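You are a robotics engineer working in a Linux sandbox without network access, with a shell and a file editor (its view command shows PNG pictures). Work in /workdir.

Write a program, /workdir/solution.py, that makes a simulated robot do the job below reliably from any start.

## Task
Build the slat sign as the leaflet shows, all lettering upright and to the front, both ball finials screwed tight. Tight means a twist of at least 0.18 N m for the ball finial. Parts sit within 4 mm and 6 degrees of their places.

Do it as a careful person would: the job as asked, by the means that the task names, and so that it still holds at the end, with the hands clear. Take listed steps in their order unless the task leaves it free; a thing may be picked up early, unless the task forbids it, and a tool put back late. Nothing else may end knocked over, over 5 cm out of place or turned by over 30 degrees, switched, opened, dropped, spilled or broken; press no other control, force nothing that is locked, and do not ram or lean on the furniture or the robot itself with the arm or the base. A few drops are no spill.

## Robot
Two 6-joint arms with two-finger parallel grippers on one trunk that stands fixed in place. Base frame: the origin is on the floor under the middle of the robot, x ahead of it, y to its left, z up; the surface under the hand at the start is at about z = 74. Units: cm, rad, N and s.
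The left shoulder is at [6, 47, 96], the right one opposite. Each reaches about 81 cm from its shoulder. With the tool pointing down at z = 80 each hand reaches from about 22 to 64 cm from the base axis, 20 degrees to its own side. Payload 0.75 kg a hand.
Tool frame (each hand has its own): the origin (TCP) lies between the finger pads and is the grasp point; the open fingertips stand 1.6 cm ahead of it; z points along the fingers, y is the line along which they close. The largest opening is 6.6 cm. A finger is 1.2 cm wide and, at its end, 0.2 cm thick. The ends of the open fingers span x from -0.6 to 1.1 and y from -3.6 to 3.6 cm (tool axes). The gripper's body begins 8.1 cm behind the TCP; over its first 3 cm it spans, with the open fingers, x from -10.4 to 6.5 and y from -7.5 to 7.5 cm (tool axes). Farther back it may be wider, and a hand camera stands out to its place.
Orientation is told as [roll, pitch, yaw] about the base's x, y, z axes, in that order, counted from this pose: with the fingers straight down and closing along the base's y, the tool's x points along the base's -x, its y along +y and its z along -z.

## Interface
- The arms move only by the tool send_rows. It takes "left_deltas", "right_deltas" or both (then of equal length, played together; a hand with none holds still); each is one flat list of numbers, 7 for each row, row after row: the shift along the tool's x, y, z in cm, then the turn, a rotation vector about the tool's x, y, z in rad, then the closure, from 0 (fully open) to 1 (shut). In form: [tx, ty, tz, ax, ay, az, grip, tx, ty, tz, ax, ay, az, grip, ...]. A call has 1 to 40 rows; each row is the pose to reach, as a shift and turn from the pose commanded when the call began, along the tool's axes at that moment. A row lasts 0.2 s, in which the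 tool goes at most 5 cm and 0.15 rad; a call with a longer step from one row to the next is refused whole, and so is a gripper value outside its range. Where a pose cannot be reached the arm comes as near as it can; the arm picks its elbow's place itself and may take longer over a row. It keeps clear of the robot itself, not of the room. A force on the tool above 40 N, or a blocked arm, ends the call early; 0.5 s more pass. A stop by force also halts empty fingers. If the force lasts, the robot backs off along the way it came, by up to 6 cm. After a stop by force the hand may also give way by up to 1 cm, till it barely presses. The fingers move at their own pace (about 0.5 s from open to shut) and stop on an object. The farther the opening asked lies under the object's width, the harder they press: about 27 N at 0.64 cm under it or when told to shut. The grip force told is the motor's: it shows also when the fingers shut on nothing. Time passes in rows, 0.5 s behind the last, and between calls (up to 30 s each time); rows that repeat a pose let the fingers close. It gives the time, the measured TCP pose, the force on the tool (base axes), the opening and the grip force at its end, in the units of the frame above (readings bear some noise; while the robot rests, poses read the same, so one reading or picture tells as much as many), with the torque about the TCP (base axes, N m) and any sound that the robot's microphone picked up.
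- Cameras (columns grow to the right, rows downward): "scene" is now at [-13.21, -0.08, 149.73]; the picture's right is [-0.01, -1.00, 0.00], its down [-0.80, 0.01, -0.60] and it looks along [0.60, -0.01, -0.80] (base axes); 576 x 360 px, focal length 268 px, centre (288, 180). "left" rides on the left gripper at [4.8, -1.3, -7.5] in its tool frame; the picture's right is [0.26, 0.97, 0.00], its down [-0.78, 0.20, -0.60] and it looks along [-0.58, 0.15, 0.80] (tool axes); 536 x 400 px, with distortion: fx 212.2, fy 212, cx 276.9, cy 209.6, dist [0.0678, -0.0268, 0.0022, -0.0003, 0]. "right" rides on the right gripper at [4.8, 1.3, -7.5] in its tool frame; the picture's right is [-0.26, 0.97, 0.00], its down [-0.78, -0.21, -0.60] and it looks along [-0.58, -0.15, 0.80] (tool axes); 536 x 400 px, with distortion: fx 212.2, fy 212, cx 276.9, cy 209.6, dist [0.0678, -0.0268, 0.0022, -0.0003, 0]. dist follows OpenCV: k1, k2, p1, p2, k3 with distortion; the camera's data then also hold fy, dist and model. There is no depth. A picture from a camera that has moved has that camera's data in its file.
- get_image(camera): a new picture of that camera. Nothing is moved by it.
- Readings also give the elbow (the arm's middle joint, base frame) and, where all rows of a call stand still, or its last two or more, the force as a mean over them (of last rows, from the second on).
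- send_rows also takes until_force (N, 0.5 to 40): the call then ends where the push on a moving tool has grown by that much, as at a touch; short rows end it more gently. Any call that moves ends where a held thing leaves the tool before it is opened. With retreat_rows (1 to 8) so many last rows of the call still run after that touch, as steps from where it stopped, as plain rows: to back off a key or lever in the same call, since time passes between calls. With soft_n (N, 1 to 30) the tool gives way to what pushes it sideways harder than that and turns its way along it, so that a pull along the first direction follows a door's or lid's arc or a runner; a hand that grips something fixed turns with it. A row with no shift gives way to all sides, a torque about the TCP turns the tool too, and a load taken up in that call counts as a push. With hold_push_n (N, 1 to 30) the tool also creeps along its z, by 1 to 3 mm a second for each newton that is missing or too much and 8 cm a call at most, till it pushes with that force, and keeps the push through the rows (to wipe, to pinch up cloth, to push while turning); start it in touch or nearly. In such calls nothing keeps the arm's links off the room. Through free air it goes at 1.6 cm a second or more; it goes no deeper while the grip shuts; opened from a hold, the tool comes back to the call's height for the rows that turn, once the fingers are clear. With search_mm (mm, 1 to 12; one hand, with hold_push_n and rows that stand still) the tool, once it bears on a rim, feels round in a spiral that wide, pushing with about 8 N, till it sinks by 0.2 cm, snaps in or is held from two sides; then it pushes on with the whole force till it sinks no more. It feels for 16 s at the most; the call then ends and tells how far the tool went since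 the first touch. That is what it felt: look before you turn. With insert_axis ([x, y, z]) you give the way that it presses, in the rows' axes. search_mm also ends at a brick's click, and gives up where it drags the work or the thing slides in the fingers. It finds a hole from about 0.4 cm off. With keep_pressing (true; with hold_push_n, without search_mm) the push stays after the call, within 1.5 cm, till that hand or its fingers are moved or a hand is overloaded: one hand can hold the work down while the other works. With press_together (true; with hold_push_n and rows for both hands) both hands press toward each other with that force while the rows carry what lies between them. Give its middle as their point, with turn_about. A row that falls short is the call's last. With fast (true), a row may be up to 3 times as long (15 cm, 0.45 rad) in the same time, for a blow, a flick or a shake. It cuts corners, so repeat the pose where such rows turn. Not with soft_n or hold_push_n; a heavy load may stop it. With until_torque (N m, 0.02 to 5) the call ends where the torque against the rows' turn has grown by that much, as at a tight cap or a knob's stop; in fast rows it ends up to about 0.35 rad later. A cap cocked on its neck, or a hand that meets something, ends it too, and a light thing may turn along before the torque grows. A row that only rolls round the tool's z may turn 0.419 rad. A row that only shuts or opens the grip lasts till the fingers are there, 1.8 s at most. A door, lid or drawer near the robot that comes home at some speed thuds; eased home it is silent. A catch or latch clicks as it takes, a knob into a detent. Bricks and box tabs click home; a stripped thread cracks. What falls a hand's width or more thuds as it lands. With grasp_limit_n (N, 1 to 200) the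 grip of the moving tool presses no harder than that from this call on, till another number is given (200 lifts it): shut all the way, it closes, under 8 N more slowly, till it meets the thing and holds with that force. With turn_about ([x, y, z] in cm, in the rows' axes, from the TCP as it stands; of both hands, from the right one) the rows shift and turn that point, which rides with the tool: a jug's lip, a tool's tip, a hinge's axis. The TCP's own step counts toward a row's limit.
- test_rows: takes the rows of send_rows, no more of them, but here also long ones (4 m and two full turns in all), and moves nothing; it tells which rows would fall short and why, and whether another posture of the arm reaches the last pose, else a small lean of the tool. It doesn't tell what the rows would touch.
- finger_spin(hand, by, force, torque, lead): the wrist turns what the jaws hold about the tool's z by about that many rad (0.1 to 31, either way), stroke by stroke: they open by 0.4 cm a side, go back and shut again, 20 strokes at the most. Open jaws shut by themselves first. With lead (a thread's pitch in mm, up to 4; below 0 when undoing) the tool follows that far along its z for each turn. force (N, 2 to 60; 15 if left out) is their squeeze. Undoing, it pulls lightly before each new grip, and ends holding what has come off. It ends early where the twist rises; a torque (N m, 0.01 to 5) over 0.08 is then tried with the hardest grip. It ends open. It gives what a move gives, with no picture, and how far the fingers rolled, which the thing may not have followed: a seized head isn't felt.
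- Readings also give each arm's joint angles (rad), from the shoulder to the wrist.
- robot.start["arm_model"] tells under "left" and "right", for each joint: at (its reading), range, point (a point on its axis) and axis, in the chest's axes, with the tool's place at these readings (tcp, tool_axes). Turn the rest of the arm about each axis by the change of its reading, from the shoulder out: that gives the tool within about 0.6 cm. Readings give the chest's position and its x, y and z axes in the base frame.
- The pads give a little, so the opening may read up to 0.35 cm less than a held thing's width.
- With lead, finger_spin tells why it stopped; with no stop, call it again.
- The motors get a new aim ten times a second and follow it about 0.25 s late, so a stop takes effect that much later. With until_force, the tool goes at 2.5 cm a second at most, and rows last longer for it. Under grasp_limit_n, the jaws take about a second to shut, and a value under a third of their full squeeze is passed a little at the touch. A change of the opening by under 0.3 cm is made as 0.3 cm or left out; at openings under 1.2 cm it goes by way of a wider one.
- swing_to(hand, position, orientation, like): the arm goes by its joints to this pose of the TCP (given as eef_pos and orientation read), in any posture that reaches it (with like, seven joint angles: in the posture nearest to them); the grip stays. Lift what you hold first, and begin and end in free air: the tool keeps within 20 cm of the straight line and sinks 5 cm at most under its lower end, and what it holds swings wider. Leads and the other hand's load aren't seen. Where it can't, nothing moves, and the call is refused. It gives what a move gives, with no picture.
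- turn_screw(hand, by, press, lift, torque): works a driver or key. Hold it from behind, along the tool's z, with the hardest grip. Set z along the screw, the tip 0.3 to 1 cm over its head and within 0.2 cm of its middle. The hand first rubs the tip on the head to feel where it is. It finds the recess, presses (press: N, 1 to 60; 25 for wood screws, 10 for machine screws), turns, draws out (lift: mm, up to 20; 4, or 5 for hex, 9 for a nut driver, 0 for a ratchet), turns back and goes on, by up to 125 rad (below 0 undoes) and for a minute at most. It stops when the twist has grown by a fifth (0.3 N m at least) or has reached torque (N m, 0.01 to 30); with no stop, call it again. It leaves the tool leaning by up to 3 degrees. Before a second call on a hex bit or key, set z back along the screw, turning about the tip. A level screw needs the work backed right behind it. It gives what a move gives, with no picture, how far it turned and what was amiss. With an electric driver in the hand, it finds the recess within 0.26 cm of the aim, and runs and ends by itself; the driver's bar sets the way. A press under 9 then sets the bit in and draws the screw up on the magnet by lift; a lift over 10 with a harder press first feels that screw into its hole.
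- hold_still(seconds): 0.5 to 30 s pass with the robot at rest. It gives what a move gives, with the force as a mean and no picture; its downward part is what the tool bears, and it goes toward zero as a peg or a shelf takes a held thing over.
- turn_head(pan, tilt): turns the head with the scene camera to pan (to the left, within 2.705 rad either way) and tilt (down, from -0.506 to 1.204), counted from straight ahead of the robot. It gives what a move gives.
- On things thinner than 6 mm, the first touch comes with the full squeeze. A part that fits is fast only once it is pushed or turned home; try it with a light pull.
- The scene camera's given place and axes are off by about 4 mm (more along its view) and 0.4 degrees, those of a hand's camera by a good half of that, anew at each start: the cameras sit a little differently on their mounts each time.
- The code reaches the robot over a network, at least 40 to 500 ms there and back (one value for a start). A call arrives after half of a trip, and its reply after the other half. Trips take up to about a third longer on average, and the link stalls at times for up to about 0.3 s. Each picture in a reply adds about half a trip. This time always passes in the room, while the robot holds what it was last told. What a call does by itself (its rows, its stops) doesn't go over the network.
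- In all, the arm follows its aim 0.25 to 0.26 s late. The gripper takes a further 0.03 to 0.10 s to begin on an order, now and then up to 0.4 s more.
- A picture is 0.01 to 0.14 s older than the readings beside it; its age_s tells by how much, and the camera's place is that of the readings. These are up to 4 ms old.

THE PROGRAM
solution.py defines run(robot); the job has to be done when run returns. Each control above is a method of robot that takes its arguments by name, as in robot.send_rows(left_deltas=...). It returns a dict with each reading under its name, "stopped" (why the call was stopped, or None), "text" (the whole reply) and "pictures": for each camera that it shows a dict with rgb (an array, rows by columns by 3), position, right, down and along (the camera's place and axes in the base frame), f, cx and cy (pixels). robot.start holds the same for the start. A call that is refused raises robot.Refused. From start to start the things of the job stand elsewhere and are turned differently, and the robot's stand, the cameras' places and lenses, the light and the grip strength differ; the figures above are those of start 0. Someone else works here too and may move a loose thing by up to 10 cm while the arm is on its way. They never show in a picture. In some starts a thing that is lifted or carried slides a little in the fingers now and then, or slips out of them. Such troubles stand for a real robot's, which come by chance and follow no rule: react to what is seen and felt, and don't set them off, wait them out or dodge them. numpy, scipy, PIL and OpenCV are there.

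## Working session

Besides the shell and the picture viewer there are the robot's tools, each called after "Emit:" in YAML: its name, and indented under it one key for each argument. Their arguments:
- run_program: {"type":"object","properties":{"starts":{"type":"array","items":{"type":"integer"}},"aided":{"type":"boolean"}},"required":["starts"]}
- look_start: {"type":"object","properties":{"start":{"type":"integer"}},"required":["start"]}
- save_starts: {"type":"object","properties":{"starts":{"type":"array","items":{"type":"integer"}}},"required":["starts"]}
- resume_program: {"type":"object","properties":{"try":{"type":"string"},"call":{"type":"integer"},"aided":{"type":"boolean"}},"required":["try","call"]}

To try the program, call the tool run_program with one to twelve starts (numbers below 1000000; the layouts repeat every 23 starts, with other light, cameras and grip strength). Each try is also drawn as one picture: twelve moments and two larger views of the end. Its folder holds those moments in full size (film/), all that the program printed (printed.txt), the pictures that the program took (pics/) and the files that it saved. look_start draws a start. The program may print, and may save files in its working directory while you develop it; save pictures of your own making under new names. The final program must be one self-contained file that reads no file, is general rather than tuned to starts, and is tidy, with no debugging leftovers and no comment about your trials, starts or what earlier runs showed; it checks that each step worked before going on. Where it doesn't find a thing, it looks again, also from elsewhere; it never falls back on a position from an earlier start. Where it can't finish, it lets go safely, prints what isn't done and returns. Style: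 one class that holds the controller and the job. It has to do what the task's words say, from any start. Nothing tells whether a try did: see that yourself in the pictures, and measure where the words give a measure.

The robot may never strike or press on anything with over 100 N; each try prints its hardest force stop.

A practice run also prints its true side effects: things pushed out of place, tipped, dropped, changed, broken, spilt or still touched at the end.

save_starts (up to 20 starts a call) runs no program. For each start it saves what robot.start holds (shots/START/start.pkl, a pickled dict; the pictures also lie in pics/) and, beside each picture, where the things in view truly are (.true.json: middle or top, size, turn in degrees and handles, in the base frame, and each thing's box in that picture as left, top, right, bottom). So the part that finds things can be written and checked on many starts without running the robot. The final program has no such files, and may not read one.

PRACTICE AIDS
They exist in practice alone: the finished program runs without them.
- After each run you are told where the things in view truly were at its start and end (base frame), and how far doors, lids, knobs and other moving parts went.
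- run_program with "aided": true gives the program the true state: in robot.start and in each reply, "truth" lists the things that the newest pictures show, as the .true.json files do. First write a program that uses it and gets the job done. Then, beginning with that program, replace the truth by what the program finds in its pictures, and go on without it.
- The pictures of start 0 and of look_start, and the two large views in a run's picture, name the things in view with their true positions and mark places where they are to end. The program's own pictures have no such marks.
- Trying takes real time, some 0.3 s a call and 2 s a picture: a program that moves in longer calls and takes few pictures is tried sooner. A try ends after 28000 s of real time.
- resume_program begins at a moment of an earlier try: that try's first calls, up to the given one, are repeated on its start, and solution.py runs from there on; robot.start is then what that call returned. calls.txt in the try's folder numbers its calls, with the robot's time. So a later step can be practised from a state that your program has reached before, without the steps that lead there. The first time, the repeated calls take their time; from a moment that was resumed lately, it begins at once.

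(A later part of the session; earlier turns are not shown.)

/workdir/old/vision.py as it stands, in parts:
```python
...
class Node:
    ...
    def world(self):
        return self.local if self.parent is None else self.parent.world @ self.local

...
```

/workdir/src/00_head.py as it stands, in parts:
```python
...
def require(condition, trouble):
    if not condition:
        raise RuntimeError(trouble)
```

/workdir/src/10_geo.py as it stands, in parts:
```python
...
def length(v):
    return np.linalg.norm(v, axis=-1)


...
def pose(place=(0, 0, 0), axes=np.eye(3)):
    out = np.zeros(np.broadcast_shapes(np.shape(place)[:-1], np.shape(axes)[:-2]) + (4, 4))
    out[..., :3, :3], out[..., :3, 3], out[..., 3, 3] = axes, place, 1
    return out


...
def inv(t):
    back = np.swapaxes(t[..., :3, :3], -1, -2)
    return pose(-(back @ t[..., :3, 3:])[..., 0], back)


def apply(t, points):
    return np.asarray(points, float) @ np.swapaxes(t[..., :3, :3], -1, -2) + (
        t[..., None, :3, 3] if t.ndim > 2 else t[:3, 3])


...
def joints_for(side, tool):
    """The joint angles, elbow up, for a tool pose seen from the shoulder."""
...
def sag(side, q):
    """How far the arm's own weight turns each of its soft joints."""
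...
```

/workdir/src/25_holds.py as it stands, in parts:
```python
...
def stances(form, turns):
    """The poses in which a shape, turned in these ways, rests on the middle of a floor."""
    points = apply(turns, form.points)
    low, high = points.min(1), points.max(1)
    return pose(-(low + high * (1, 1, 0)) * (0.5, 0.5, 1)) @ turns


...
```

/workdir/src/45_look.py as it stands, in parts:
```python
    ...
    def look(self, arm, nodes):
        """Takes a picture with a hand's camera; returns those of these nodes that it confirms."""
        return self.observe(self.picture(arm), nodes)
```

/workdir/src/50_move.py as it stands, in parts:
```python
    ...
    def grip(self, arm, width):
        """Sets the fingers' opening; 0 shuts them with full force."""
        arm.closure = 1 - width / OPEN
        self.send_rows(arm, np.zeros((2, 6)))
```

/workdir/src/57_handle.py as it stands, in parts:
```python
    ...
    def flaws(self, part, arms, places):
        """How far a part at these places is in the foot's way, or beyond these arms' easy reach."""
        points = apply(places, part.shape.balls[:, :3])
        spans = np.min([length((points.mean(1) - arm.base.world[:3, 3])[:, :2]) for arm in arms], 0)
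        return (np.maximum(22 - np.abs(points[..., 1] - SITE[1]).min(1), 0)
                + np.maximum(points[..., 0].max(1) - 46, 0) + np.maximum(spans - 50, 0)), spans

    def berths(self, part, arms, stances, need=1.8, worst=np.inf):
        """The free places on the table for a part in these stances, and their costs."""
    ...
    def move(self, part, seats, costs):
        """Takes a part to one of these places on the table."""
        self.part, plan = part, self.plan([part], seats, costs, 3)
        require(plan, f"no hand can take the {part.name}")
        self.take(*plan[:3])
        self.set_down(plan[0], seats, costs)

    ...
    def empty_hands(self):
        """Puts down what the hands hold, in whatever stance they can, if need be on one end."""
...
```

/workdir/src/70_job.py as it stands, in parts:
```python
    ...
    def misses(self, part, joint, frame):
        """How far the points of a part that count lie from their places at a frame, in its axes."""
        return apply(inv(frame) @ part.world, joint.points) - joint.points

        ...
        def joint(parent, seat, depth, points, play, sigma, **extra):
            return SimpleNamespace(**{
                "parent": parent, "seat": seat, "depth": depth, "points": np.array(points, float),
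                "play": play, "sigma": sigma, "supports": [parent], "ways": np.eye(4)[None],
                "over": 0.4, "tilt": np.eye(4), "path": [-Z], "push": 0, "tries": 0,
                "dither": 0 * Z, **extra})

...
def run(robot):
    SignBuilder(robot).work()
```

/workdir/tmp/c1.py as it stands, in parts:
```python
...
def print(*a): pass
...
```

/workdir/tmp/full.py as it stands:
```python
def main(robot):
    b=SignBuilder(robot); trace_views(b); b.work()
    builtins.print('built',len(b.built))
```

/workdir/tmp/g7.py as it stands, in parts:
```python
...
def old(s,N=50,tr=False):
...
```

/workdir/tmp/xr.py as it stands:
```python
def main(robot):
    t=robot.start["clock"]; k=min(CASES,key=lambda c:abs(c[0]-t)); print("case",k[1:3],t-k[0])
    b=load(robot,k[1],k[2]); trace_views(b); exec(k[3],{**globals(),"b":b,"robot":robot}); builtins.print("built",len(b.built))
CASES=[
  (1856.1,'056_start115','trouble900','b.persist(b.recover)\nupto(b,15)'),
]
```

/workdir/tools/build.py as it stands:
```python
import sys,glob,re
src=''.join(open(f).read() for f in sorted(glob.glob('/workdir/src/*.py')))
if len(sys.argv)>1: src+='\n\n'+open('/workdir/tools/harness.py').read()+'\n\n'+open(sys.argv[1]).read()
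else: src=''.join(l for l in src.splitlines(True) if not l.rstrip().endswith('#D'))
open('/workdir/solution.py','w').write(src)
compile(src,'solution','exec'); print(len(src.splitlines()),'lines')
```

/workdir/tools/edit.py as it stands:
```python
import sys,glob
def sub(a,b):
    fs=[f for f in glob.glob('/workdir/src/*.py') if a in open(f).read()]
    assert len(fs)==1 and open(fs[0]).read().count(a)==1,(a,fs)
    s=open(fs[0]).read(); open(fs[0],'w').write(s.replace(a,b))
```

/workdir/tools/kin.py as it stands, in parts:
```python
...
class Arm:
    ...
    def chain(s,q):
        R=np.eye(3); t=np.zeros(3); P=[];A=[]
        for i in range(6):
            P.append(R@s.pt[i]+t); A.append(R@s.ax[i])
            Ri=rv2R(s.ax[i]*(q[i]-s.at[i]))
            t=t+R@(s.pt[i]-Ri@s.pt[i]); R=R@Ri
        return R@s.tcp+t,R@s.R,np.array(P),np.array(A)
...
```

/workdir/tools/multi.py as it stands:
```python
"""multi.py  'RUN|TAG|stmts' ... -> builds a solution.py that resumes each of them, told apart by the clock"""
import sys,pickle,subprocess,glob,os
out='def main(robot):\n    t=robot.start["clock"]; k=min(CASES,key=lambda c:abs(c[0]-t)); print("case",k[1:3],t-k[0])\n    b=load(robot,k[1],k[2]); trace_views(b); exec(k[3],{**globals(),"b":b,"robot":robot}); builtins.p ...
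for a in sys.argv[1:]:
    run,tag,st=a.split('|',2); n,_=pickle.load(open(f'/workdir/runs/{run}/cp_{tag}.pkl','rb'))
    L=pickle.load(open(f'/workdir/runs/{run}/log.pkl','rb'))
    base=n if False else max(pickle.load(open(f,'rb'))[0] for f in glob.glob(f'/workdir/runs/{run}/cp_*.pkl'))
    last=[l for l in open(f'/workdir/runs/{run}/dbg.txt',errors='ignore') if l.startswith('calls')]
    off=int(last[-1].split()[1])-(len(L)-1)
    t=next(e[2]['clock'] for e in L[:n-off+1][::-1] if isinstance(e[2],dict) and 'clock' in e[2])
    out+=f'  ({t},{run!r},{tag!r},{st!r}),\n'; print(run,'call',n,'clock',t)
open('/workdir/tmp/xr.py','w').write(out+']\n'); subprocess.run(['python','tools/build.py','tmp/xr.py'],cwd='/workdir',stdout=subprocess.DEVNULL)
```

```bash
cd /workdir && cat > tmp/g8.py <<'E'
import sys; sys.path.insert(0,'/workdir/tools'); sys.path.insert(0,'/workdir/tmp')
from g7 import *
def new(s,N=50,tol=0.03):
    start=s.q; local=apply(inv(s.base@chain(s.side,start+s.off)[6]),s.point)
    count=int(length(s.step)/s.pace)+1; steps=np.outer(np.r_[1:count+1,count]/count,s.step)
    aims=pose(s.aim[:3,3]+steps,s.aim[:3,:3]); lag=sag(s.side,joints_for(s.side,aims))-s.drag[:,0]
    for i in range(N):
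        rests=joints_for(s.side,aims)+lag; q=np.clip(start,rests-s.drag[:,1],rests+s.drag[:,1])
        tools=s.base@chain(s.side,q+s.off)[:,6]; e=s.point+steps-apply(tools,[local])[:,0]
        aims[:,:3,3]+=0.7*np.clip(e,-.3,.3)*(length(e*(1,1,.5))>tol)[:,None]
    return e,aims,q
for tol in (0.015,0.025,0.04):
    D=[]
    for s in S:
        e0,a0,q0=old(s); e1,a1,q1=new(s,tol=tol)
        D.append((length(a0[-1,:3,3]-s.aim[:3,3]-s.step),length(a1[-1,:3,3]-s.aim[:3,3]-s.step),length(a0[-1,:3,3]-a1[-1,:3,3]),length(s.short),length(s.short[:2]),length(s.step),length(np.diff(a0[:,:3,3],axis=0)).max(),length(np.diff(a1[:,:3,3],axis=0)).max()))
    D=np.array(D); far=D[:,2]>0.4
    builtins.print(tol,'far',far.sum(),'of',len(D),'short far',np.median(D[far,3:5],0),'others',np.median(D[~far,3:5],0),'pct aim swing old/new',np.percentile(D[:,0],[50,90,99]),np.percentile(D[:,1],[50,90,99]))
    if tol==0.025:
        for s,d in zip(S,D):
            if d[2]>0.4: builtins.print('  ',s.run[-3:],s.k,s.who,d.round(2))
E
python tools/build.py tmp/full.py >/dev/null; python tmp/g8.py
```

```text
0.015 far 8 of 444 short far [0.08 0.07] others [0.13 0.08] pct aim swing old/new [0.41 1.22 2.35] [0.4  1.15 2.28]
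0.025 far 15 of 444 short far [0.08 0.06] others [0.13 0.08] pct aim swing old/new [0.41 1.22 2.35] [0.38 1.15 2.26]
   150 368 settle [0.62 0.21 0.44 0.08 0.07 0.15 0.   0.  ]
   157 257 settle [0.58 0.03 0.57 0.08 0.07 0.1  0.   0.  ]
   157 315 settle [0.91 0.42 0.88 0.19 0.09 0.24 0.   0.  ]
   157 337 settle [0.7  0.37 0.41 0.09 0.08 0.2  0.   0.  ]
   157 349 settle [0.92 0.12 0.88 0.23 0.19 0.64 0.15 0.77]
   151 1581 settle [0.7  0.3  0.43 0.07 0.03 0.23 0.   0.  ]
   151 1755 settle [0.26 0.33 0.46 0.05 0.05 0.05 0.   0.  ]
   151 1765 settle [0.38 0.41 0.41 0.03 0.02 0.1  0.   0.  ]
   161 1702 settle [0.42 0.34 0.52 0.1  0.05 0.1  0.   0.  ]
   161 1711 settle [0.37 0.41 0.48 0.11 0.06 0.06 0.   0.  ]
   154 219 settle [0.42 0.26 0.49 0.14 0.11 0.1  0.   0.  ]
   154 338 settle [0.4  0.54 0.41 0.06 0.04 0.15 0.   0.  ]
   154 368 seat [0.54 0.04 0.53 0.09 0.08 0.34 0.17 0.17]
   154 372 let_go [2.08 2.   0.4  0.07 0.04 4.5  1.7  1.73]
   154 409 thread [0.73 0.47 0.44 0.05 0.04 2.25 0.7  0.31]
0.04 far 31 of 444 short far [0.12 0.08] others [0.13 0.08] pct aim swing old/new [0.41 1.22 2.35] [0.35 1.14 2.26]
```

```bash
cd /workdir && cat src/40_frames.py; sed -n 1,72p src/00_head.py
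```

```text
# ---------------------------------------------------------------------------------------------

class SignBuilder:
    """The controller and the job."""

    def __init__(self, robot):
        self.robot = robot
        self.nodes, self.cov = [], np.zeros((0, 0))
        self.random = np.random.default_rng(0)
        self.head = self.add("head")
        self.scene = self.add("scene", sigma=[0.4, 0.4, 0.6] + [0.007] * 3, parent=self.head,
                              table=[])
        self.arms = self.left, self.right = self.add_arm("left", 1), self.add_arm("right", -1)
        self.left.other, self.right.other = self.right, self.left
        self.add_room()
        self.add_kit()
        self.add_holds()
        self.built, self.part, self.stops = [], self.foot, 0
        self.read(robot.start)

    # ----------------------------------------------------------------------------- the frames

    def add(self, name, rest=np.eye(4), sigma=0, parent=None, form=None, **extra):
        """A new frame. It lies within about `sigma` of `rest`, as seen from its parent."""
        node = SimpleNamespace(**{
            "name": name, "shape": form, "known": True, "probes": [], "colour": None, "arm": None,
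            "stances": np.eye(4)[None], "holds": [], "home": None, **extra})
        node.slot = np.arange(6) + len(self.cov)
        self.cov = np.pad(self.cov, (0, 6))
        self.nodes.append(node)
        self.put(node, rest, sigma, parent)
        return node

    def add_arm(self, name, side):
        arm = SimpleNamespace(
            name=name, side=side, q=np.zeros(6), offsets=np.zeros(6), aim=None, closure=0.0,
            width=OPEN, hold=None, held=None, lens=None, drag=np.c_[np.zeros(6), STICKING],
            drag_cov=np.tile(np.diag([3e-3, 2e-3]) ** 2, (6, 1, 1)))
        shoulder = self.robot.start["arm_model"][name]["point"][1] + 96 * Z
        arm.base = self.add("base", pose(shoulder), [0.45] * 3 + [0.002] * 3)
        arm.joints = self.add("joints", sigma=np.array([1.5, 1.5, 2, 4, 3, 3]) * DEG,
                              parent=arm.base, arm=arm)
        arm.hand = self.add("hand", sigma=WOBBLE, parent=arm.joints, form=hand_shape(side))
        arm.mount = self.add("mount", sigma=[0.28] * 3 + [0.005] * 3, parent=arm.hand)
        arm.camera = self.add(name, parent=arm.mount, table=[])
        arm.grasp = self.add("grasp", parent=arm.hand)
        arm.fingers = [self.add("finger", parent=arm.hand, form=finger_shape(s)) for s in (1, -1)]
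        arm.links = [self.add("upper arm", form=shape([box((-3, -4, -4), (7, 4, 33))])),
                     self.add("forearm", form=shape([slab(3, 3.2, -3, 33)]))]
        arm.body = [arm.hand, *arm.fingers, *arm.links]
        return arm

    def add_room(self):
        top = box((10, -150, 60), (150, 150, TABLE))
        self.table = self.add("table", form=shape([top], balls=[]))
        drums = [box((-12, y - 8, 80), (14, y + 8, 100)) for y in (-47, 47)]
        self.add("platform", form=shape([box((-40, -60, 60), (18.3, 60, 83.6)), *drums], balls=[]))
        self.surroundings = self.add("other kits", form=surroundings_shape(34))

    def add_kit(self):
        def loose(name, form, probes=(), colour=None):
            return self.add(name, turn(Z, -np.pi / 2), form=form, probes=list(probes),
                            colour=colour, known=False)

        def stocked(name, form, probes, holder, places, colour=None):
            return [self.add(name, place, [0.06, 0.04, 0.03, 0.015, 0.004, 0.005], holder, form,
                             probes=probes, colour=colour) for place in places]

        span = np.linspace(-1, 1, 9)
        self.foot = loose("foot", foot_shape(), (
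            spots("brown", 1, 10.5 * span, [-3, 0, 3], 3.6)
            + spots("dark", 0.4, [-POST_X, POST_X], 0, 3.6)
            + spots("brown", -0.5, 9 * span, [-6, 6], 3.6)
            + spots("brown", -0.3, [-13, 13], [-2, 2], 3.6)))
        self.label_seen = False
        self.rail = loose("cross rail", rail_shape(), (
            spots("wood", 1, [-10, -7.4, -6.3, -3, -1.8, 1.8, 3, 6.3, 7.4, 10], [-0.6, 0.6], 1.4)
            + spots("dark", 0.6, [-POST_X, -STAR_PITCH, 0, STAR_PITCH, POST_X], 0, 1.4)
            + spots("dark", -0.6, [-6.8, -2.4, 2.4, 6.8], 0, 1.4)
            + spots("wood", -0.8, 9 * span, [-3.2, 3.2], 1.4)
            + spots("wood", -0.2, [-12.2, 12.2], 0, 1.4)))
        self.post_rack = loose("post rack", block_shape(7, 3, 3.2))
        self.posts = stocked(
            "post", post_shape(), spots("post", 1, [-0.7, 0.7], 0, [0, 2, 9, 16, 18.3])
            + spots("post", -0.5, [-2.8, 2.8], 0, [2, 16]) + spots("post", -0.5, 0, 0, [-4, 21.5]),
            self.post_rack, [upright(-4, 0, 3.2, 0), upright(4, 0, 3.2, np.pi)])
        self.slat_rack = loose("slat rack", rack_shape(6.4, 1.3))
        self.slats = stocked(
            "slat", strip_shape(SLAT_HEIGHT, 0.04), spots(None, 1, 7.8 * span, 0, 2.9)
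            + spots(None, -0.4, [-9.6, 9.6], 0, 2.9),
            self.slat_rack, shift(0, 4.0 * np.arange(-2, 3), 0.5), SLATS)
        self.spacer_rack = loose("spacer rack", rack_shape(5, 1.6))
        self.spacers = stocked(
            "spacer", strip_shape(SPACER_HEIGHT, 0.05), spots("dark", 1, 7.8 * span, 0, 0.6)
            + spots("dark", -0.8, 7.8 * span[::2], [-1.9, 1.9], 0.6)
            + spots("dark", -0.2, [-9.4, 9.4], 0, 0.6),
            self.spacer_rack, shift(0, 3.9 * np.arange(-2, 3), 1.2), ("black",))
        self.finials = [loose("finial", finial_shape(), (
            spots("white", 1, [-0.6, 0, 0.6], [-0.6, 0, 0.6], 2.4)
            + spots("white", -0.8, [-2.5, 2.5], [-1, 1], 2.4)
            + spots("white", -0.8, [-1, 1], [-2.5, 2.5], 2.4)
            + spots("red", -1, [-2, 2], [-2, 2], 2.4)), ("white",)) for _ in range(2)]
        self.star_rack = loose("star rack", block_shape(8.5, 2, 1.8))
        self.stars = stocked(
            "star", star_shape(), spots(None, 1, [-0.6, 0, 0.6], -0.4, [1.5, 2.3])
            + spots(None, -0.3, [-3.3, 3.3], -0.4, 1.5),
            self.star_rack, shift(7.0 * np.arange(-1, 2), 0, 1.8), STARS)
        self.leaflet = loose("leaflet", leaflet_shape(), (
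            spots("white", 1, 21 * span, 0.6, 1) + spots("white", -1, 20 * span, -1.2, 0)
            + spots("white", -0.5, [-23, 23], 0.6, 1)))
        self.racks = [self.post_rack, self.slat_rack, self.spacer_rack, self.star_rack]
        self.parts = [self.foot, self.rail, *self.posts, *self.slats, *self.spacers,
                      *self.finials, *self.stars]

    def add_holds(self):
        """Gives each part the ways in which it can rest and be taken, also when it has fallen."""
        def either(*sizes):
            return np.unique(np.outer([-1, 1], sizes))

        def flat(level, roll):
            return shift(z=level) @ turn(X, roll * DEG) @ shift(z=-0.4)

        leans, offsets = either(0, 5, 10, 15, 20, 27, 30), either(0, 1.5, 3, 3.8, 4.5)
        tilts, rolls = either(*range(0, 16, 3)), turn(X, np.array([0, -90, 90, -45, 45]) * DEG)
        rail = [holds_of(2.4, 4.6, 3, either(0, 1.75, 3.5), 0.45, 2, leans, either(0, 8)),
                holds_of(2.4, 3.4, 3, offsets, 0.75, 2, leans, either(8, 13, 18), risk=20)]
        spacer = [holds_of(0.8, 2.6, 2.5, offsets, 0.15, 2, leans, tilts[1::2])]
        slat = [holds_of(0.8, 2.6, 4.5, offsets, 1.7, 2, leans, tilts)]
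        slat += [holds_of(2.9, 3.6, 4, xs, 0.25, 2, either(0, 15, 30, 40, 50), risk=risk,
                          base=flat(1.45, roll), lengthwise=True)
                 for roll in (-90, 90) for xs, risk in ((0, 0), (offsets, 40))]
        finial = [holds_of(2.8, 4.8, 4, 0, 2.15, 16, range(0, 61, 10), pads=(0.1, 0, 0.2),
                           lengthwise=True, roll=0.12),
                  holds_of(2.8, 4.2, 4, 0, 2.05, 12, range(-180, 180, 10), pads=(0.15, 0, 0.9),
                           lengthwise=True, risk=20, roll=0.12)]
        star = [holds_of(0.8, 3, 2.5, 0, 1.3, 2, leans, either(*range(0, 19, 3))),
                holds_of(2.55, 3.6, 3, 0, [0.3, 0.45], 2, either(10, 20, 30, 40),
                         base=flat(0.8, 90) @ turn(Z, np.pi / 2), lengthwise=True, risk=40)]
        lying = turn(Y, np.pi / 2) @ turn(Z, np.arange(4) * np.pi / 2)
        for parts, turns, holds in (
                ([self.rail], rolls[:1], rail), (self.spacers, rolls[:1], spacer),
                (self.slats, rolls, slat), (self.stars, rolls[:2], star),
                (self.finials, turn(X, np.array([0, 90, 180, 73, 132]) * DEG), finial),
                (self.posts, lying, [post_holds()])):
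            for part in parts:
                part.stances, part.holds = stances(part.shape, turns), holds

    def put(self, node, rest, sigma, parent=None):
        """Gives a frame a new place, and forgets all else about it."""
        node.rest, node.parent = rest, parent
        node.world = (parent.world if parent else np.eye(4)) @ rest
        self.loosen(node, sigma, 0)

    def loosen(self, node, sigma, keep=1.0):
        """Adds doubt about a frame's place, and keeps only a share of the former error."""
        self.cov[node.slot] *= keep
        self.cov[:, node.slot] *= keep
        self.cov[node.slot, node.slot] += np.square(sigma)

    def unsettle(self, node, sigma):
        """Adds doubt that is given along and about the base's axes."""
        spread = np.kron(np.eye(2), node.world[:3, :3].T) * sigma
        self.cov[np.ix_(node.slot, node.slot)] += spread @ spread.T

    def hang(self, node, parent, world=None):
        """Hangs a frame on another one, where it is."""
        world = node.world if world is None else world
        change = np.eye(len(self.cov))
        change[node.slot] = np.linalg.solve(screws(world), self.motion(node) - self.motion(parent))
        self.cov = change @ self.cov @ change.T
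        node.parent, node.rest = parent, inv(parent.world) @ world if parent else world
        self.refresh()

    def motion(self, node):
        """How a frame moves, in the base frame, with each of the errors."""
        out = np.zeros((6, len(self.cov)))
        for link in lineage(node):
            out[:, link.slot] = link.screws if link.arm else screws(link.world)
        return out

    def refresh(self, errors=None, commit=False):
        """Works out where all frames lie, with these errors made good."""
        errors = np.zeros(len(self.cov)) if errors is None else errors
        for node, step in zip(self.nodes, untwist(errors.reshape(-1, 6))):
            if node.arm:
                arm, offsets = node.arm, node.arm.offsets + errors[node.slot]
                frames = arm.base.world @ chain(arm.side, arm.q + offsets)
                node.world, node.screws = frames[6], joint_screws(arm.side, frames).T
                arm.links[0].rest, arm.links[1].rest = frames[1:3]
                arm.offsets = offsets if commit else arm.offsets
            else:
                local = node.rest @ step
                node.world = node.parent.world @ local if node.parent else local
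                node.rest = local if commit else node.rest

    def things(self, but=()):
        """All solid frames whose place is known."""
        return [node for node in self.nodes if node.shape and not among(node, but)
                and all(link.known for link in lineage(node))]

    def obstacles(self, *but):
        """All that stands on the table."""
        return self.things(but=[self.table, *self.left.body, *self.right.body, *but])

    def children(self, node):
        return [other for other in self.nodes if other.parent is node]

"""Builds the slat sign with two arms.

Parts, arms and cameras are frames in one tree, with one joint Gaussian over their errors. Each
picture corrects it by laying the edges of the parts' known shapes on the edges that show. Moves
are planned in joint space against the same shapes. Units are cm, rad, N and s.
"""
import heapq
import itertools
from types import SimpleNamespace

import cv2
import numpy as np
from scipy.ndimage import distance_transform_edt, map_coordinates
from scipy.optimize import linear_sum_assignment
from scipy.spatial import ConvexHull
from scipy.spatial.transform import Rotation

X, Y, Z = np.eye(3)
DEG = np.pi / 180
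TABLE = 74.0

# The arms.
UPPER_ARM, FOREARM, HAND, REACH = np.array([5.95, 0, 30.0]), 30.0, 19.97, 73.0
LOWEST = np.array([-2.0, -1.7, 0.33, -2.4, 0.22, -2.95])
HIGHEST = np.array([2.0, 1.19, 2.95, 2.4, 2.1, 2.95])
MASSES = np.array([0.79, 0.32, 0.41, 0.115, 0.6])
GIVE = np.array([3, 3, 3, 12, 15, 30]) * 1e-3
STICKING = np.array([5.5, 12, 9, 2, 3, 6]) * 1e-3
WOBBLE = np.array([0.1] * 3 + [0.004] * 3)
SLIP = np.array([0.15, 0.05, 0.15, 0.02, 0.03, 0.008])
SLIDE = np.array([1.3, 0, 1.3, 0, 0.2, 0])
NUDGE = np.array([0.3, 0.3, 0, 0, 0, 0.02])
LEVERS = np.array([45, 45, 35, 18, 20, 10])
OPEN = 6.6
FAR = 10.0
DOWN = np.diag([-1.0, 1.0, -1.0])
TIP = np.array([0.25, 0, 1.6])
LOOKOUTS = (33, 20, 99, 0, 0), (31, 10, 94, -75, 5), (44, 12, 100, -35, 25)

# The kit, and its order in the leaflet: slats from the bottom up, stars from left to right.
SLATS = ("green", "blue", "white", "yellow", "red")
STARS = ("red", "white", "blue")
FOOT_HEIGHT, POST_X, POST_HEIGHT, TENON, STUD = 3.6, 8.9, 18.7, 2.5, 2.4
BALL, STROKE, MOST_IDLE, TIGHT, AMPLE_TWIST = 2.3 * Z, 5.6, 0.12, 0.18, 0.26
SLAT_HEIGHT, SPACER_HEIGHT, RAIL_HEIGHT, STAR_PITCH = 2.9, 0.8, 1.4, 4.8

# Where both arms reach the top of the sign from above: the foot's x, y and yaw.
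SITE = np.array([30.0, 0.0, -92 * DEG])
CHART_CORNER, CHART_CELL = np.array([21, -27, 0]), np.array([1.5, 1.5, 7.5 * DEG])
HAULS = np.r_[np.outer([3, 1.5], np.exp(2j * np.pi * np.arange(12) / 12)).ravel(), 0]
PIN_PRESS = 8.0

# Colours, as ranges of (brightness, red over green, blue over green), in logs against the table's.
TINTS = {
    "brown": ((-1.3, 0.0, -0.16), (-0.3, 0.28, 0.1)),
    "wood": ((-1.2, -0.05, -0.45), (0.1, 0.25, -0.075)),
    "post": ((-1.4, 0.02, -0.6), (-0.17, 0.3, -0.11)),
    "dark": ((-4, -0.5, -0.35), (-0.62, 0.25, 0.5)),
    "black": ((-4, -0.7, -0.4), (-0.25, 0.3, 0.7)),
    "white": ((-0.6, -0.4, 0.05), (1.5, -0.04, 0.34)),
    "red": ((-2.2, 0.33, -0.4), (0.1, 3, 0.5)),
    "green": ((-2.2, -3, -0.45), (0.1, -0.22, 0.15)),
    "blue": ((-2.2, -2, 0.33), (0.2, 0, 3)),
    "yellow": ((-1.4, -0.15, -3), (0.4, 0.22, -0.36)),
}


def require(condition, trouble):
    if not condition:
        raise RuntimeError(trouble)
```

```bash
cd /workdir && grep -h "^take" runs/060_*/dbg.txt | grep -i "slat\|spacer" | awk '{print $(NF-1)}' | sort -n | uniq -c | head -40; grep -v option runs/060_start150/dbg.txt | sed -n '/checkpoint 3 /,/TROUBLE/p' | cut -c1-200 | tail -30
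```

```text
     32 0.68
     27 0.69
     30 0.7
      5 0.73
== checkpoint 3 call 342 cpu 102 MB 324
plan green slat left [3.   0.   1.7  0.   2.79 0.  ] 22.552
# 348 near green slat 11 (2, array([0.89, 0.93, 0.89, 0.85, 0.83]), array([ 90, 100,  79,  27, 153]))
# 351 near green slat 4.5 (1, array([0.92, 0.83, 0.77, 0.85, 0.77]), array([ 61,  60,  68,  55, 122]))
take green slat left short [ 0.03 -0.13  0.1 ] width 0.68 33.2
# 359 held 0.68 [ 0.27  0.    1.64 -0.01 -0.01  0.  ] (0, array([0.6]), array([36]))
# 362 seen 2 [[-0.16, -0.09, 23.94], [-0.21, -0.21, 25.2]] [2.61 1.48 1.71] (2, array([0.75, 0.  , 0.59]), array([44,  0, 31]))
vantage [1.09 2.06] [1, 20, 85, 270, 14]
# 367 seen 3 [[-0.34, 0.07, 24.48], [-0.39, -0.3, 25.75]] [1.17 0.91 0.52] (20, array([0.82, 0.73, 0.75]), array([222, 113, 162]))
# 371 seen 2 [[-0.06, -0.0, 20.79], [-0.1, 0.02, 21.83]] [1.27 0.99 0.84] (0, array([0.7 , 0.  , 0.71]), array([38,  0, 29]))
# 373 seen 3 [[-0.01, -0.03, 20.76], [-0.04, -0.01, 21.78]] [1.08 0.85 0.51] (2, array([0.81, 0.74, 0.75]), array([140, 114, 161]))
   path [-0.04  0.02  0.17] [-1.1, 0.0, 1.6]
   path [-0.01  0.07 -0.1 ] [1.4, 0.7, 1.6]
   path [ 0.    0.08 -0.05] [4.1, -7.4, 0.6]
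   path [-0.06  0.12 -0.16] [2.2, -5.3, 1.8]
# 379 seen 3 [[-0.12, 0.06, 16.06], [-0.15, -0.1, 17.0]] [0.98 0.95 0.53] (3, array([0.72, 0.74, 0.77]), array([125,  93, 159]))
in 0 [1.84 0.9 ]
down [-3.1, 8.8, 5.5] [[0.21, 0.11, 0.38], [0.21, 0.04, 0.37]]
# 385 seen 2 [[0.21, 0.16, 6.17], [0.21, -0.01, 6.14]] [1.86 0.75 1.31] (1, array([0.76, 0.  , 0.67]), array([35,  0,  4]))
home [[0.22, 0.18, 0.37], [0.22, 0.01, 0.34]]
vantage [1.35 1.47] [1, 0, 55, 0, 18]
   suspect ['hand', 'hand', 'foot'] [298  57  59 129 125] [0.56 0.62 0.76 0.42 0.7 ] [0.72 0.52 0.78 0.38 0.85] [array([-0.13,  0.01, -0.15,  0.01,  0.01, -0.  ]), array([-0., -0.,  0.,  0.,  0., -0.]
   colour green slat 0.0 [-0.62  0.06  0.02]
   suspect ['hand', 'hand', 'foot'] [298 127 294 158 101] [0.62 0.77 0.56 0.2  0.77] [0.71 0.75 0.58 0.29 0.8 ] [array([-0.1 , -0.01, -0.05,  0.  ,  0.01, -0.  ]), array([-0., -0.,  0.,  0.,  0., -0.]
   colour green slat 0.0 [-0.38  0.06 -0.04]
# 400 TROUBLE the green slat is not in its place
```

```bash
cd /workdir && cat > tmp/ed.py <<'E'
import sys; sys.path.insert(0,'/workdir/tools')
from edit import sub
sub('''        """Stands a part out of the foot's way, where one of these arms reaches it well.

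        If no hand can take it all the way, it goes in stages.
        """
        self.empty_hands()
        for _ in range(6):
            worst = self.flaws(part, arms, part.world[None])[0] - 2
            seats, costs = self.berths(part, arms, part.stances[:1], 3.2, worst)
            if not len(seats):
                return
            self.move(part, seats, costs)
''','''        """Sets a part out of the foot's way, where one of these arms reaches it well.

        If no hand can take it all the way, it goes in stages. A fallen part may stay fallen.
        """
        self.empty_hands()
        for _ in range(6):
            worst = self.flaws(part, arms, part.world[None])[0] - 2
            rests = part.stances[:1 if part.world[2, 2] > 0.9 else 3]
            seats, costs = self.berths(part, arms, rests, 3.2, worst)
            if not len(seats):
                return
            self.move(part, seats, costs - 20 * seats[:, 2, 2])
''')
sub('''    def seat(self, arm, part, joint):
''','''    def falls_free(self, arm):
        """Opens the fingers and shuts them again; tells whether what they held has slid away."""
        part, arm.held = arm.held, None
        self.grip(arm, arm.hold.opening)
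        self.grip(arm, 0)
        arm.held = part
        return arm.width < arm.hold.width / 2

    def seat(self, arm, part, joint):
''')
sub('''        require(self.misses(part, joint, goal)[:, 2].max() < min(0.65 * joint.depth, 2.5),
                f"the {part.name} stuck on its way")
''','''        require(self.misses(part, joint, goal)[:, 2].max() < min(0.65 * joint.depth, 2.5)
                and (joint.drop < 2.5 or arm.hold.width > 1 or self.falls_free(arm)),
                f"the {part.name} stuck on its way")
''')
sub('''        if self.part is not self.foot and not any(arm.held for arm in self.arms):
''','''        if any(arm.held and not self.look(arm, [arm.held]) for arm in self.arms):
            self.empty_hands()
        if self.part is not self.foot and not any(arm.held for arm in self.arms):
''')
sub('for attempt in range(6):\n            self.stops = 0','for attempt in range(9):\n            self.stops = 0')
E
python tmp/ed.py && awk 'length>100 && !/#D$/' src/*.py; python tools/build.py tmp/full.py; cat tmp/p5.py; grep -v option runs/060_start157/dbg.txt | sed -n '/checkpoint 1 /,$p' | cut -c1-190 | head -90
```

```text
2435 lines
import sys; sys.path.insert(0,'/workdir/tmp')
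from r5 import *
import builtins,lib
lib.print=lambda *a,**k:None
for run in sys.argv[1:]:
    run=os.path.basename(run); row=[]
    for n,tag in((0,'haul'),(1,'1')):
        if not os.path.exists(f'runs/{run}/cp_{tag}.pkl'): continue
        for lift in(4,6):
            b=load(run,tag)
            for a in b.arms: a.q=b.posture(a,pose((24,52*a.side,107),DOWN))
            b.refresh(); parts,joint=list(itertools.islice(b.steps(),n+1))[-1]; parts=[p for p in parts if not among(p,b.built)]
            for p in parts: p.holds[0].lift[:]=lift
            p=b.plan(parts,*b.seats_of(joint)); row.append(p and round(b.cost,1))
    builtins.print(run,int(run.split('start')[1])%23,*row,flush=True)
== checkpoint 1 call 305 cpu 65 MB 336
plan post left [-0.49 -0.49 12.    2.01  0.83 -1.54] 11.407
# 311 near post 11 (2, array([0.94]), array([290]))
# 314 near post 4.5 (1, array([0.93]), array([288]))
take post left short [-0.03 -0.07 -0.21] width 3.27 31.8
# 322 held 3.27 [ 0.11  0.04  1.53 -0.04 -0.04 -0.  ] (8, array([0.87]), array([268]))
# 326 seen 1 [[0.17, -0.32, 5.88]] [2.19 2.63 1.58] (0, array([0.89, 0.  ]), array([272,   0]))
vantage [0.88 1.13] [1, 80, 40, 90, 18]
# 330 seen 2 [[0.34, -0.29, 5.55]] [0.62 0.37 0.68] (2, array([0.79, 0.81]), array([ 86, 160]))
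   suspect ['grasp'] [267   0] [0.71 0.  ] [0.82 0.  ] [array([ 0.07, -0.  ,  0.01, -0.  , -0.03,  0.  ])]
# 340 seen 1 [[-0.33, -0.23, 2.9]] [1.49 1.49 1.31] (1, array([0.82, 0.  ]), array([270,   0]))
# 342 seen 2 [[-0.25, -0.11, 2.9]] [0.58 0.3  0.73] (1, array([0.82, 0.81]), array([ 90, 153]))
# 352 seen 1 [[-0.17, 0.08, 3.02]] [1.21 1.17 1.12] (1, array([0.85, 0.  ]), array([270,   0]))
# 354 seen 2 [[-0.16, 0.1, 3.0]] [0.58 0.29 0.71] (1, array([0.84, 0.82]), array([ 79, 151]))
# 364 seen 1 [[-0.03, 0.13, 2.95]] [1.05 0.99 1.01] (0, array([0.87, 0.  ]), array([270,   0]))
# 366 seen 2 [[-0.05, 0.11, 2.95]] [0.52 0.27 0.69] (1, array([0.81, 0.82]), array([ 85, 149]))
# 374 seen 1 [[-0.02, -0.04, 3.0]] [0.97 0.9  0.94] (0, array([0.88, 0.  ]), array([270,   0]))
# 376 seen 2 [[-0.04, -0.05, 3.01]] [0.5  0.26 0.65] (0, array([0.82, 0.83]), array([ 95, 152]))
vantage [0.7  0.86] [0, 120, 40, 90, 18]
# 379 seen 2 [[-0.12, -0.13, 3.13]] [0.31 0.23 0.45] (1, array([0.79, 0.65]), array([140, 150]))
# 389 seen 1 [[-0.03, -0.06, 3.01]] [0.94 0.93 0.88] (0, array([0.87, 0.  ]), array([270,   0]))
# 391 seen 2 [[0.0, -0.07, 3.01]] [0.42 0.33 0.58] (1, array([0.81, 0.68]), array([142, 150]))
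# 401 seen 1 [[0.02, 0.01, 2.89]] [0.77 0.74 0.78] (0, array([0.86, 0.  ]), array([272,   0]))
# 403 seen 2 [[-0.01, -0.03, 2.92]] [0.39 0.32 0.58] (1, array([0.82, 0.67]), array([142, 151]))
   path [-0.15  0.34 -1.08] [-0.8, 3.1, 7.6]
# 406 seen 2 [[-0.12, 0.12, 2.6]] [0.62 0.44 0.82] (1, array([0.86, 0.66]), array([134, 149]))
in 1 [-0.1]
vantage [0.86 1.08] [0, 160, 40, 180, 18]
# 410 seen 2 [[0.32, 0.4, 3.88]] [0.41 0.56 0.67] (5, array([0.76, 0.91]), array([ 71, 221]))
# 420 seen 1 [[-0.12, 0.12, 3.0]] [1.16 1.18 1.09] (2, array([0.81, 0.  ]), array([269,   0]))
# 422 seen 2 [[-0.14, 0.01, 2.95]] [0.4  0.54 0.69] (2, array([0.85, 0.94]), array([ 86, 208]))
# 432 seen 0 [[-0.0, -0.1, 2.97]] [1.06 1.09 1.03] (1, array([0.35, 0.  ]), array([273,   0]))
   suspect ['grasp'] [ 78 213] [0.47 0.92] [0.75 0.91] [array([ 0.21, -0.  , -0.12, -0.  , -0.01, -0.  ])]
# 434 seen 2 [[-0.04, -0.03, 2.86]] [0.5  0.9  1.17] (1, array([0.52, 0.92]), array([ 81, 212]))
   path [-0.32  0.22 -0.88] [-0.7, 1.0, 6.3]
   suspect ['grasp'] [ 86 200] [0.43 0.95] [0.55 0.94] [array([-0.9 ,  0.03,  0.26, -0.02, -0.02,  0.01])]
# 437 seen 2 [[-0.38, -0.85, 3.15]] [0.5  0.87 1.12] (4, array([0.56, 0.95]), array([ 95, 199]))
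in 2 [-0.65]
vantage [0.83 1.14] [0, 100, 40, 90, 18]
# 441 seen 1 [[0.05, -0.4, 4.2]] [0.89 1.13 1.31] (13, array([0.33, 0.68]), array([ 69, 153]))
# 444 seen 1 [[-0.04, -0.46, 4.44]] [0.9  1.14 1.31] (14, array([0.27, 0.7 ]), array([135, 157]))
# 447 seen 1 [[-0.13, -0.51, 4.63]] [0.92 1.15 1.32] (5, array([0.16, 0.83]), array([108, 140]))
# 450 seen 1 [[-0.17, -0.54, 4.79]] [0.92 1.15 1.32] (3, array([0.16, 0.87]), array([116, 197]))
vantage [0.84 1.16] [0, 80, 40, 90, 18]
# 453 seen 1 [[-0.19, -0.57, 4.94]] [0.93 1.16 1.33] (3, array([0.21, 0.76]), array([ 88, 159]))
# 456 seen 1 [[-0.21, -0.59, 4.99]] [0.94 1.16 1.33] (12, array([0.33, 0.69]), array([ 68, 157]))
# 459 seen 1 [[-0.21, -0.6, 5.03]] [0.94 1.16 1.33] (4, array([0.22, 0.72]), array([ 79, 166]))
# 462 seen 1 [[-0.2, -0.61, 5.07]] [0.94 1.17 1.34] (11, array([0.35, 0.81]), array([194, 175]))
# 462 TROUBLE the post and its place do not show
== checkpoint trouble462 call 462 cpu 122 MB 336
# 473 sought foot [24.39 -3.07 74.    0.   -0.   -1.57] None
# 478 seen 0 [[0.05, 0.13, 6.32]] [3.62 3.78 2.32] (15, array([0.34, 0.  ]), array([243,   0]))
vantage [1.12 1.55] [1, 100, 40, 90, 18]
# 482 seen 2 [[-0.38, -0.65, 6.39]] [1.36 0.6  1.36] (7, array([0.53, 0.69]), array([ 56, 165]))
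# 492 seen 0 [[-0.15, -0.2, 3.3]] [1.57 1.07 1.5 ] (8, array([0.23, 0.  ]), array([245,   0]))
   suspect ['grasp'] [ 66 150] [0.55 0.74] [0.63 0.75] [array([ 0.67, -0.01,  0.32, -0.01,  0.01,  0.  ])]
# 494 seen 2 [[-0.18, -0.17, 2.63]] [1.28 0.52 1.87] (1, array([0.65, 0.75]), array([ 66, 143]))
# 504 seen 0 [[0.28, 0.27, 2.61]] [1.45 0.95 1.98] (3, array([0.17, 0.  ]), array([248,   0]))
# 506 seen 2 [[0.3, 0.26, 2.6]] [1.3  0.51 1.81] (1, array([0.55, 0.74]), array([ 59, 151]))
# 516 seen 0 [[0.16, 0.02, 2.62]] [1.53 1.09 1.96] (2, array([0.17, 0.  ]), array([241,   0]))
   suspect ['grasp'] [ 59 153] [0.57 0.75] [0.64 0.76] [array([ 0.16,  0.  ,  0.05,  0.  , -0.01, -0.  ])]
# 518 seen 2 [[-0.09, -0.09, 2.58]] [1.37 0.48 1.87] (2, array([0.63, 0.75]), array([ 66, 150]))
# 522 seen 0 [[0.05, 0.01, 2.82]] [1.51 0.95 1.99] (1, array([0.18, 0.  ]), array([236,   0]))
   suspect ['grasp'] [ 66 153] [0.54 0.77] [0.65 0.76] [array([ 0.38,  0.  ,  0.14, -0.  , -0.  , -0.  ])]
# 524 seen 2 [[-0.09, -0.07, 2.53]] [1.39 0.46 1.97] (1, array([0.64, 0.77]), array([ 66, 143]))
vantage [0.78 1.03] [0, 160, 40, 90, 18]
# 527 seen 1 [[-0.15, -0.21, 2.67]] [1.39 0.48 1.97] (1, array([0.2 , 0.88]), array([144, 196]))
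# 530 seen 1 [[-0.16, -0.23, 2.73]] [1.39 0.49 1.97] (1, array([0.19, 0.9 ]), array([138, 190]))
# 533 seen 1 [[-0.16, -0.26, 2.78]] [1.4  0.52 1.97] (1, array([0.17, 0.87]), array([ 51, 261]))
# 536 seen 1 [[-0.14, -0.28, 2.79]] [1.4  0.54 1.97] (1, array([0.26, 0.94]), array([ 84, 195]))
vantage [0.8  1.01] [1, 160, 40, 90, 18]
# 539 seen 1 [[-0.16, -0.32, 2.83]] [1.41 0.57 1.98] (0, array([0.19, 0.9 ]), array([144, 190]))
# 542 seen 1 [[-0.2, -0.32, 2.88]] [1.41 0.59 1.98] (2, array([0.18, 0.87]), array([ 53, 258]))
# 545 seen 1 [[-0.22, -0.31, 2.9]] [1.42 0.61 1.99] (5, array([0.25, 0.82]), array([154, 249]))
# 548 seen 1 [[-0.22, -0.34, 2.9]] [1.42 0.62 1.99] (6, array([0.27, 0.82]), array([156, 249]))
# 548 TROUBLE the post and its place do not show
== checkpoint trouble548 call 548 cpu 178 MB 336
# 561 sought foot [24.36 -3.09 74.    0.   -0.   -1.57] None
# 567 seen 0 [[0.11, -0.0, 6.03]] [3.73 3.77 2.83] (4, array([0.17, 0.  ]), array([233,   0]))
vantage [1.13 1.53] [0, 160, 40, 90, 18]
# 572 seen 1 [[0.25, 0.17, 5.64]] [3.53 3.46 2.83] (6, array([0.21, 0.89]), array([134, 238]))
# 575 seen 1 [[0.23, 0.22, 5.54]] [3.5  3.43 2.83] (3, array([0.21, 0.71]), array([133, 158]))
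# 578 seen 1 [[0.28, 0.28, 5.48]] [3.48 3.41 2.83] (5, array([0.21, 0.93]), array([ 63, 247]))
   suspect ['grasp'] [ 59 133] [0.24 0.89] [0.58 0.9 ] [array([ 3.33, -0.04, -0.1 , -0.01, -0.04,  0.01])]
# 581 seen 2 [[0.35, 0.27, 1.74]] [0.87 3.36 3.35] (3, array([0.58, 0.9 ]), array([ 66, 128]))
# 591 seen 0 [[0.15, -0.05, 2.88]] [1.71 3.31 3.54] (12, array([0.42, 0.  ]), array([164,   0]))
   suspect ['grasp'] [ 62 132] [0.57 0.9 ] [0.65 0.91] [array([ 0.32, -0.08,  0.13, -0.01,  0.  ,  0.  ])]
# 593 seen 2 [[-0.23, -0.49, 3.05]] [0.56 1.71 2.29] (2, array([0.63, 0.91]), array([ 61, 126]))
# 603 seen 0 [[0.05, 0.15, 2.91]] [1.03 1.84 2.4 ] (5, array([0.2, 0. ]), array([177,   0]))
   suspect ['grasp'] [ 56 135] [0.47 0.91] [0.59 0.91] [array([-2.25, -0.  , -0.58, -0.  ,  0.  , -0.  ])]
```

```bash
cd /workdir && for r in runs/060_* runs/059_*; do grep -h "^take\| held " $r/dbg.txt; done | python -c "
import sys,re,collections
D=collections.defaultdict(list)
for l in sys.stdin:
    if l.startswith('take'): name=re.match(r'take (.*) (left|right) ',l).group(1).split()[-1]
    else:
        m=re.search(r'array\(\[([\d. ]+)\]\), array\(\[ *(\d+)',l)
        D[name].append(float(m.group(1)) if m else 0)
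import numpy as np
for k,v in D.items(): print(k,len(v),np.percentile(v,[0,5,25,50]).round(2),(np.array(v)<0.42).sum())
"; python tmp/p5.py runs/060_*
```

```text
rail 47 [0.   0.17 0.75 0.8 ] 3
finial 84 [0.3  0.58 0.67 0.7 ] 1
post 46 [0.62 0.68 0.79 0.83] 0
spacer 96 [0.   0.68 0.7  0.72] 1
slat 98 [0.   0.62 0.69 0.75] 2
star 56 [0.55 0.62 0.67 0.7 ] 0
060_start149 11
060_start150 12 2.8 2.8 2.8 2.8
060_start151 13 2.8 2.8 2.8 2.8
060_start153 15 2.8 2.8 2.8 2.8
060_start154 16 2.8 3.1 19.2 19.2
060_start155 17 2.8 2.8 3.7 3.7
060_start156 18 2.8 2.8 4.8 4.8
060_start157 19 3.5 3.5 11.3 11.4
060_start158 20 3.1 3.1 16.4 16.4
060_start159 21 2.8 2.8 3.5 3.5
060_start160 22 2.8 2.8 3.6 3.6
060_start161 0 2.8 2.8 17.7 17.7
```

```bash
cd /workdir && python tools/multi.py '060_start157|trouble462|b.recover(); upto(b,3)' '060_start149|trouble102|b.recover(); b.clear_way(); upto(b,1)' '060_start150|3|upto(b,5)'; grep -n "TROUBLE\|STOPPED" runs/060_start149/dbg.txt
```

```text
060_start157 call 462 clock 990.1
060_start149 call 102 clock 235.6
060_start150 call 342 clock 702.4
20:# 102 TROUBLE the finial did not stay put
116:# 120 TROUBLE no hand can take the finial
152:# 139 TROUBLE no hand can take the finial
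185:# 159 TROUBLE no hand can take the finial
226:# 178 TROUBLE no hand can take the finial
262:# 197 TROUBLE no hand can take the finial
```

Emit:
resume_program:
  try: "060_start157"
  call: 462

```text
start 157: the program ran to its end; ended at 1450 s after 206 calls; force stops 0; side effects: none; picture: runs/061_start157/film.png
truly, at the start (base frame, cm): sign foot middle [60.8, -7.3, 75.8], turned -114.0 degrees; grooved post middle [72.7, 20.0, 86.5], turned -91.0 degrees; grooved post middle [72.5, 12.0, 86.5], turned 89.0 degrees; spacer strip middle [39.2, -34.2, 75.6], turned -91.0 degrees; green slat middle [42.3, 11.9, 75.9], turned -79.0 degrees; spacer strip middle [43.1, -34.2, 75.6], turned -91.0 degrees; blue slat middle [30.5, 9.6, 75.9], turned -79.0 degrees; spacer strip middle [47.0, -34.3, 75.6], turned -91.0 degrees; white slat middle [46.2, 12.7, 75.9], turned -79.0 degrees; spacer strip middle [50.9, -34.4, 75.6], turned -91.0 degrees; yellow slat middle [34.5, 10.4, 75.9], turned -79.0 degrees; spacer strip middle [54.8, -34.4, 75.6], turned -91.0 degrees; red slat middle [38.4, 11.2, 75.9], turned -79.0 degrees; cross rail middle [35.2, -18.2, 74.7], turned 10.0 degrees; red star middle [64.5, -31.1, 77.3], turned -93.0 degrees; white star middle [64.1, -38.0, 77.3], turned -93.0 degrees
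truly, at the end (base frame, cm): sign foot middle [24.4, -3.0, 75.8], turned -90.0 degrees; grooved post middle [24.5, 5.9, 86.9], turned -90.0 degrees; grooved post middle [24.4, -12.0, 86.9], turned 90.0 degrees; spacer strip middle [24.4, -3.1, 78.0], turned -91.0 degrees; green slat middle [42.3, 11.9, 75.9], turned -79.0 degrees; spacer strip middle [43.1, -34.2, 75.6], turned -91.0 degrees; blue slat middle [30.5, 9.7, 75.9], turned -79.0 degrees; spacer strip middle [47.0, -34.3, 75.6], turned -91.0 degrees; white slat middle [46.2, 12.7, 75.9], turned -79.0 degrees; spacer strip middle [50.9, -34.4, 75.6], turned -91.0 degrees; yellow slat middle [34.5, 10.4, 75.9], turned -79.0 degrees; spacer strip middle [54.8, -34.4, 75.6], turned -91.0 degrees; red slat middle [38.4, 11.2, 75.9], turned -79.0 degrees; cross rail middle [29.6, -39.9, 74.7], turned 89.0 degrees; blue star middle [64.9, -24.1, 77.3], turned -93.0 degrees; ball finial middle [32.0, 25.8, 75.6], turned -24.0 degrees
built 3
```

Emit:
resume_program:
  try: "060_start149"
  call: 102

```text
start 149: the program ran to its end; ended at 639 s after 193 calls; force stops 0; side effects: none; picture: runs/062_start149/film.png
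truly, at the start (base frame, cm): sign foot middle [59.4, -12.1, 75.8], turned -85.0 degrees; grooved post middle [65.8, 18.7, 86.5], turned -67.0 degrees; grooved post middle [68.9, 11.3, 86.5], turned 113.0 degrees; spacer strip middle [40.8, -36.0, 75.6], turned -86.0 degrees; green slat middle [50.5, 12.3, 75.9], turned -77.0 degrees; spacer strip middle [44.7, -35.8, 75.6], turned -86.0 degrees; blue slat middle [38.8, 9.7, 75.9], turned -77.0 degrees; spacer strip middle [48.5, -35.5, 75.6], turned -86.0 degrees; white slat middle [54.4, 13.1, 75.9], turned -77.0 degrees; spacer strip middle [52.4, -35.3, 75.6], turned -86.0 degrees; yellow slat middle [42.7, 10.5, 75.9], turned -77.0 degrees; spacer strip middle [56.3, -35.0, 75.6], turned -86.0 degrees; red slat middle [46.6, 11.4, 75.9], turned -77.0 degrees; cross rail middle [26.6, 8.1, 74.7], turned 108.0 degrees; red star middle [63.6, -36.3, 77.3], turned -84.0 degrees; white star middle [64.4, -43.2, 77.3], turned -84.0 degrees
truly, at the end (base frame, cm): sign foot middle [29.0, -0.3, 75.8], turned -95.0 degrees; grooved post middle [29.7, 8.6, 86.9], turned -94.0 degrees; grooved post middle [68.9, 11.3, 86.5], turned 113.0 degrees; spacer strip middle [40.8, -36.0, 75.6], turned -86.0 degrees; green slat middle [50.5, 12.3, 75.9], turned -77.0 degrees; spacer strip middle [44.7, -35.8, 75.6], turned -86.0 degrees; blue slat middle [38.8, 9.7, 75.9], turned -77.0 degrees; spacer strip middle [48.5, -35.5, 75.6], turned -86.0 degrees; white slat middle [54.4, 13.1, 75.9], turned -77.0 degrees; yellow slat middle [42.7, 10.5, 75.9], turned -77.0 degrees; red slat middle [46.6, 11.4, 75.9], turned -77.0 degrees; cross rail middle [30.0, 36.2, 74.7], turned -89.0 degrees; red star middle [63.6, -36.3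, 77.3], turned -84.0 degrees; white star middle [64.4, -43.2, 77.3], turned -84.0 degrees; blue star middle [62.8, -29.4, 77.3], turned -84.0 degrees; ball finial middle [24.2, 24.3, 75.4], turned 27.0 degrees
built 1
```

Emit:
resume_program:
  try: "060_start150"
  call: 342

```text
start 150: the program ran to its end; ended at 1061 s after 150 calls; force stops 0; side effects: none; picture: runs/063_start150/film.png
truly, at the start (base frame, cm): sign foot middle [59.4, 4.2, 75.8], turned -81.0 degrees; grooved post middle [72.0, 29.0, 86.5], turned -124.0 degrees; grooved post middle [67.6, 22.4, 86.5], turned 56.0 degrees; spacer strip middle [35.7, -19.3, 75.6], turned -103.0 degrees; green slat middle [51.8, 27.4, 75.9], turned -83.0 degrees; spacer strip middle [39.5, -20.2, 75.6], turned -103.0 degrees; blue slat middle [39.9, 25.9, 75.9], turned -83.0 degrees; spacer strip middle [43.3, -21.0, 75.6], turned -103.0 degrees; white slat middle [55.7, 27.9, 75.9], turned -83.0 degrees; spacer strip middle [47.2, -21.9, 75.6], turned -103.0 degrees; yellow slat middle [43.8, 26.4, 75.9], turned -83.0 degrees; spacer strip middle [51.0, -22.7, 75.6], turned -103.0 degrees; red slat middle [47.8, 26.9, 75.9], turned -83.0 degrees; cross rail middle [47.8, 1.6, 74.7], turned -92.0 degrees; red star middle [58.7, -27.1, 77.3], turned -102.0 degrees; white star middle [57.2, -33.9, 77.3], turned -102.0 degrees
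truly, at the end (base frame, cm): sign foot middle [29.9, 1.1, 75.8], turned -93.0 degrees; grooved post middle [30.4, 10.0, 86.9], turned -93.0 degrees; grooved post middle [29.5, -7.8, 86.9], turned 87.0 degrees; spacer strip middle [30.0, 1.1, 78.0], turned 87.0 degrees; green slat middle [30.0, 1.1, 79.8], turned -93.0 degrees; spacer strip middle [29.9, 1.1, 81.7], turned 87.0 degrees; blue slat middle [39.8, 25.9, 75.9], turned -83.0 degrees; spacer strip middle [43.3, -21.0, 75.6], turned -103.0 degrees; white slat middle [55.7, 27.9, 75.9], turned -83.0 degrees; spacer strip middle [47.2, -21.9, 75.6], turned -103.0 degrees; yellow slat middle [43.8, 26.4, 75.9], turned -83.0 degrees; spacer strip middle [51.0, -22.7, 75.6], turned -103.0 degrees; red slat middle [47.7, 26.9, 75.9], turned -83.0 degrees; cross rail middle [29.5, 40.2, 74.7], turned 89.0 degrees; red star middle [58.7, -27.1, 77.3], turned -102.0 degrees; white star middle [57.2, -33.9, 77.3], turned -102.0 degrees
built 5
```

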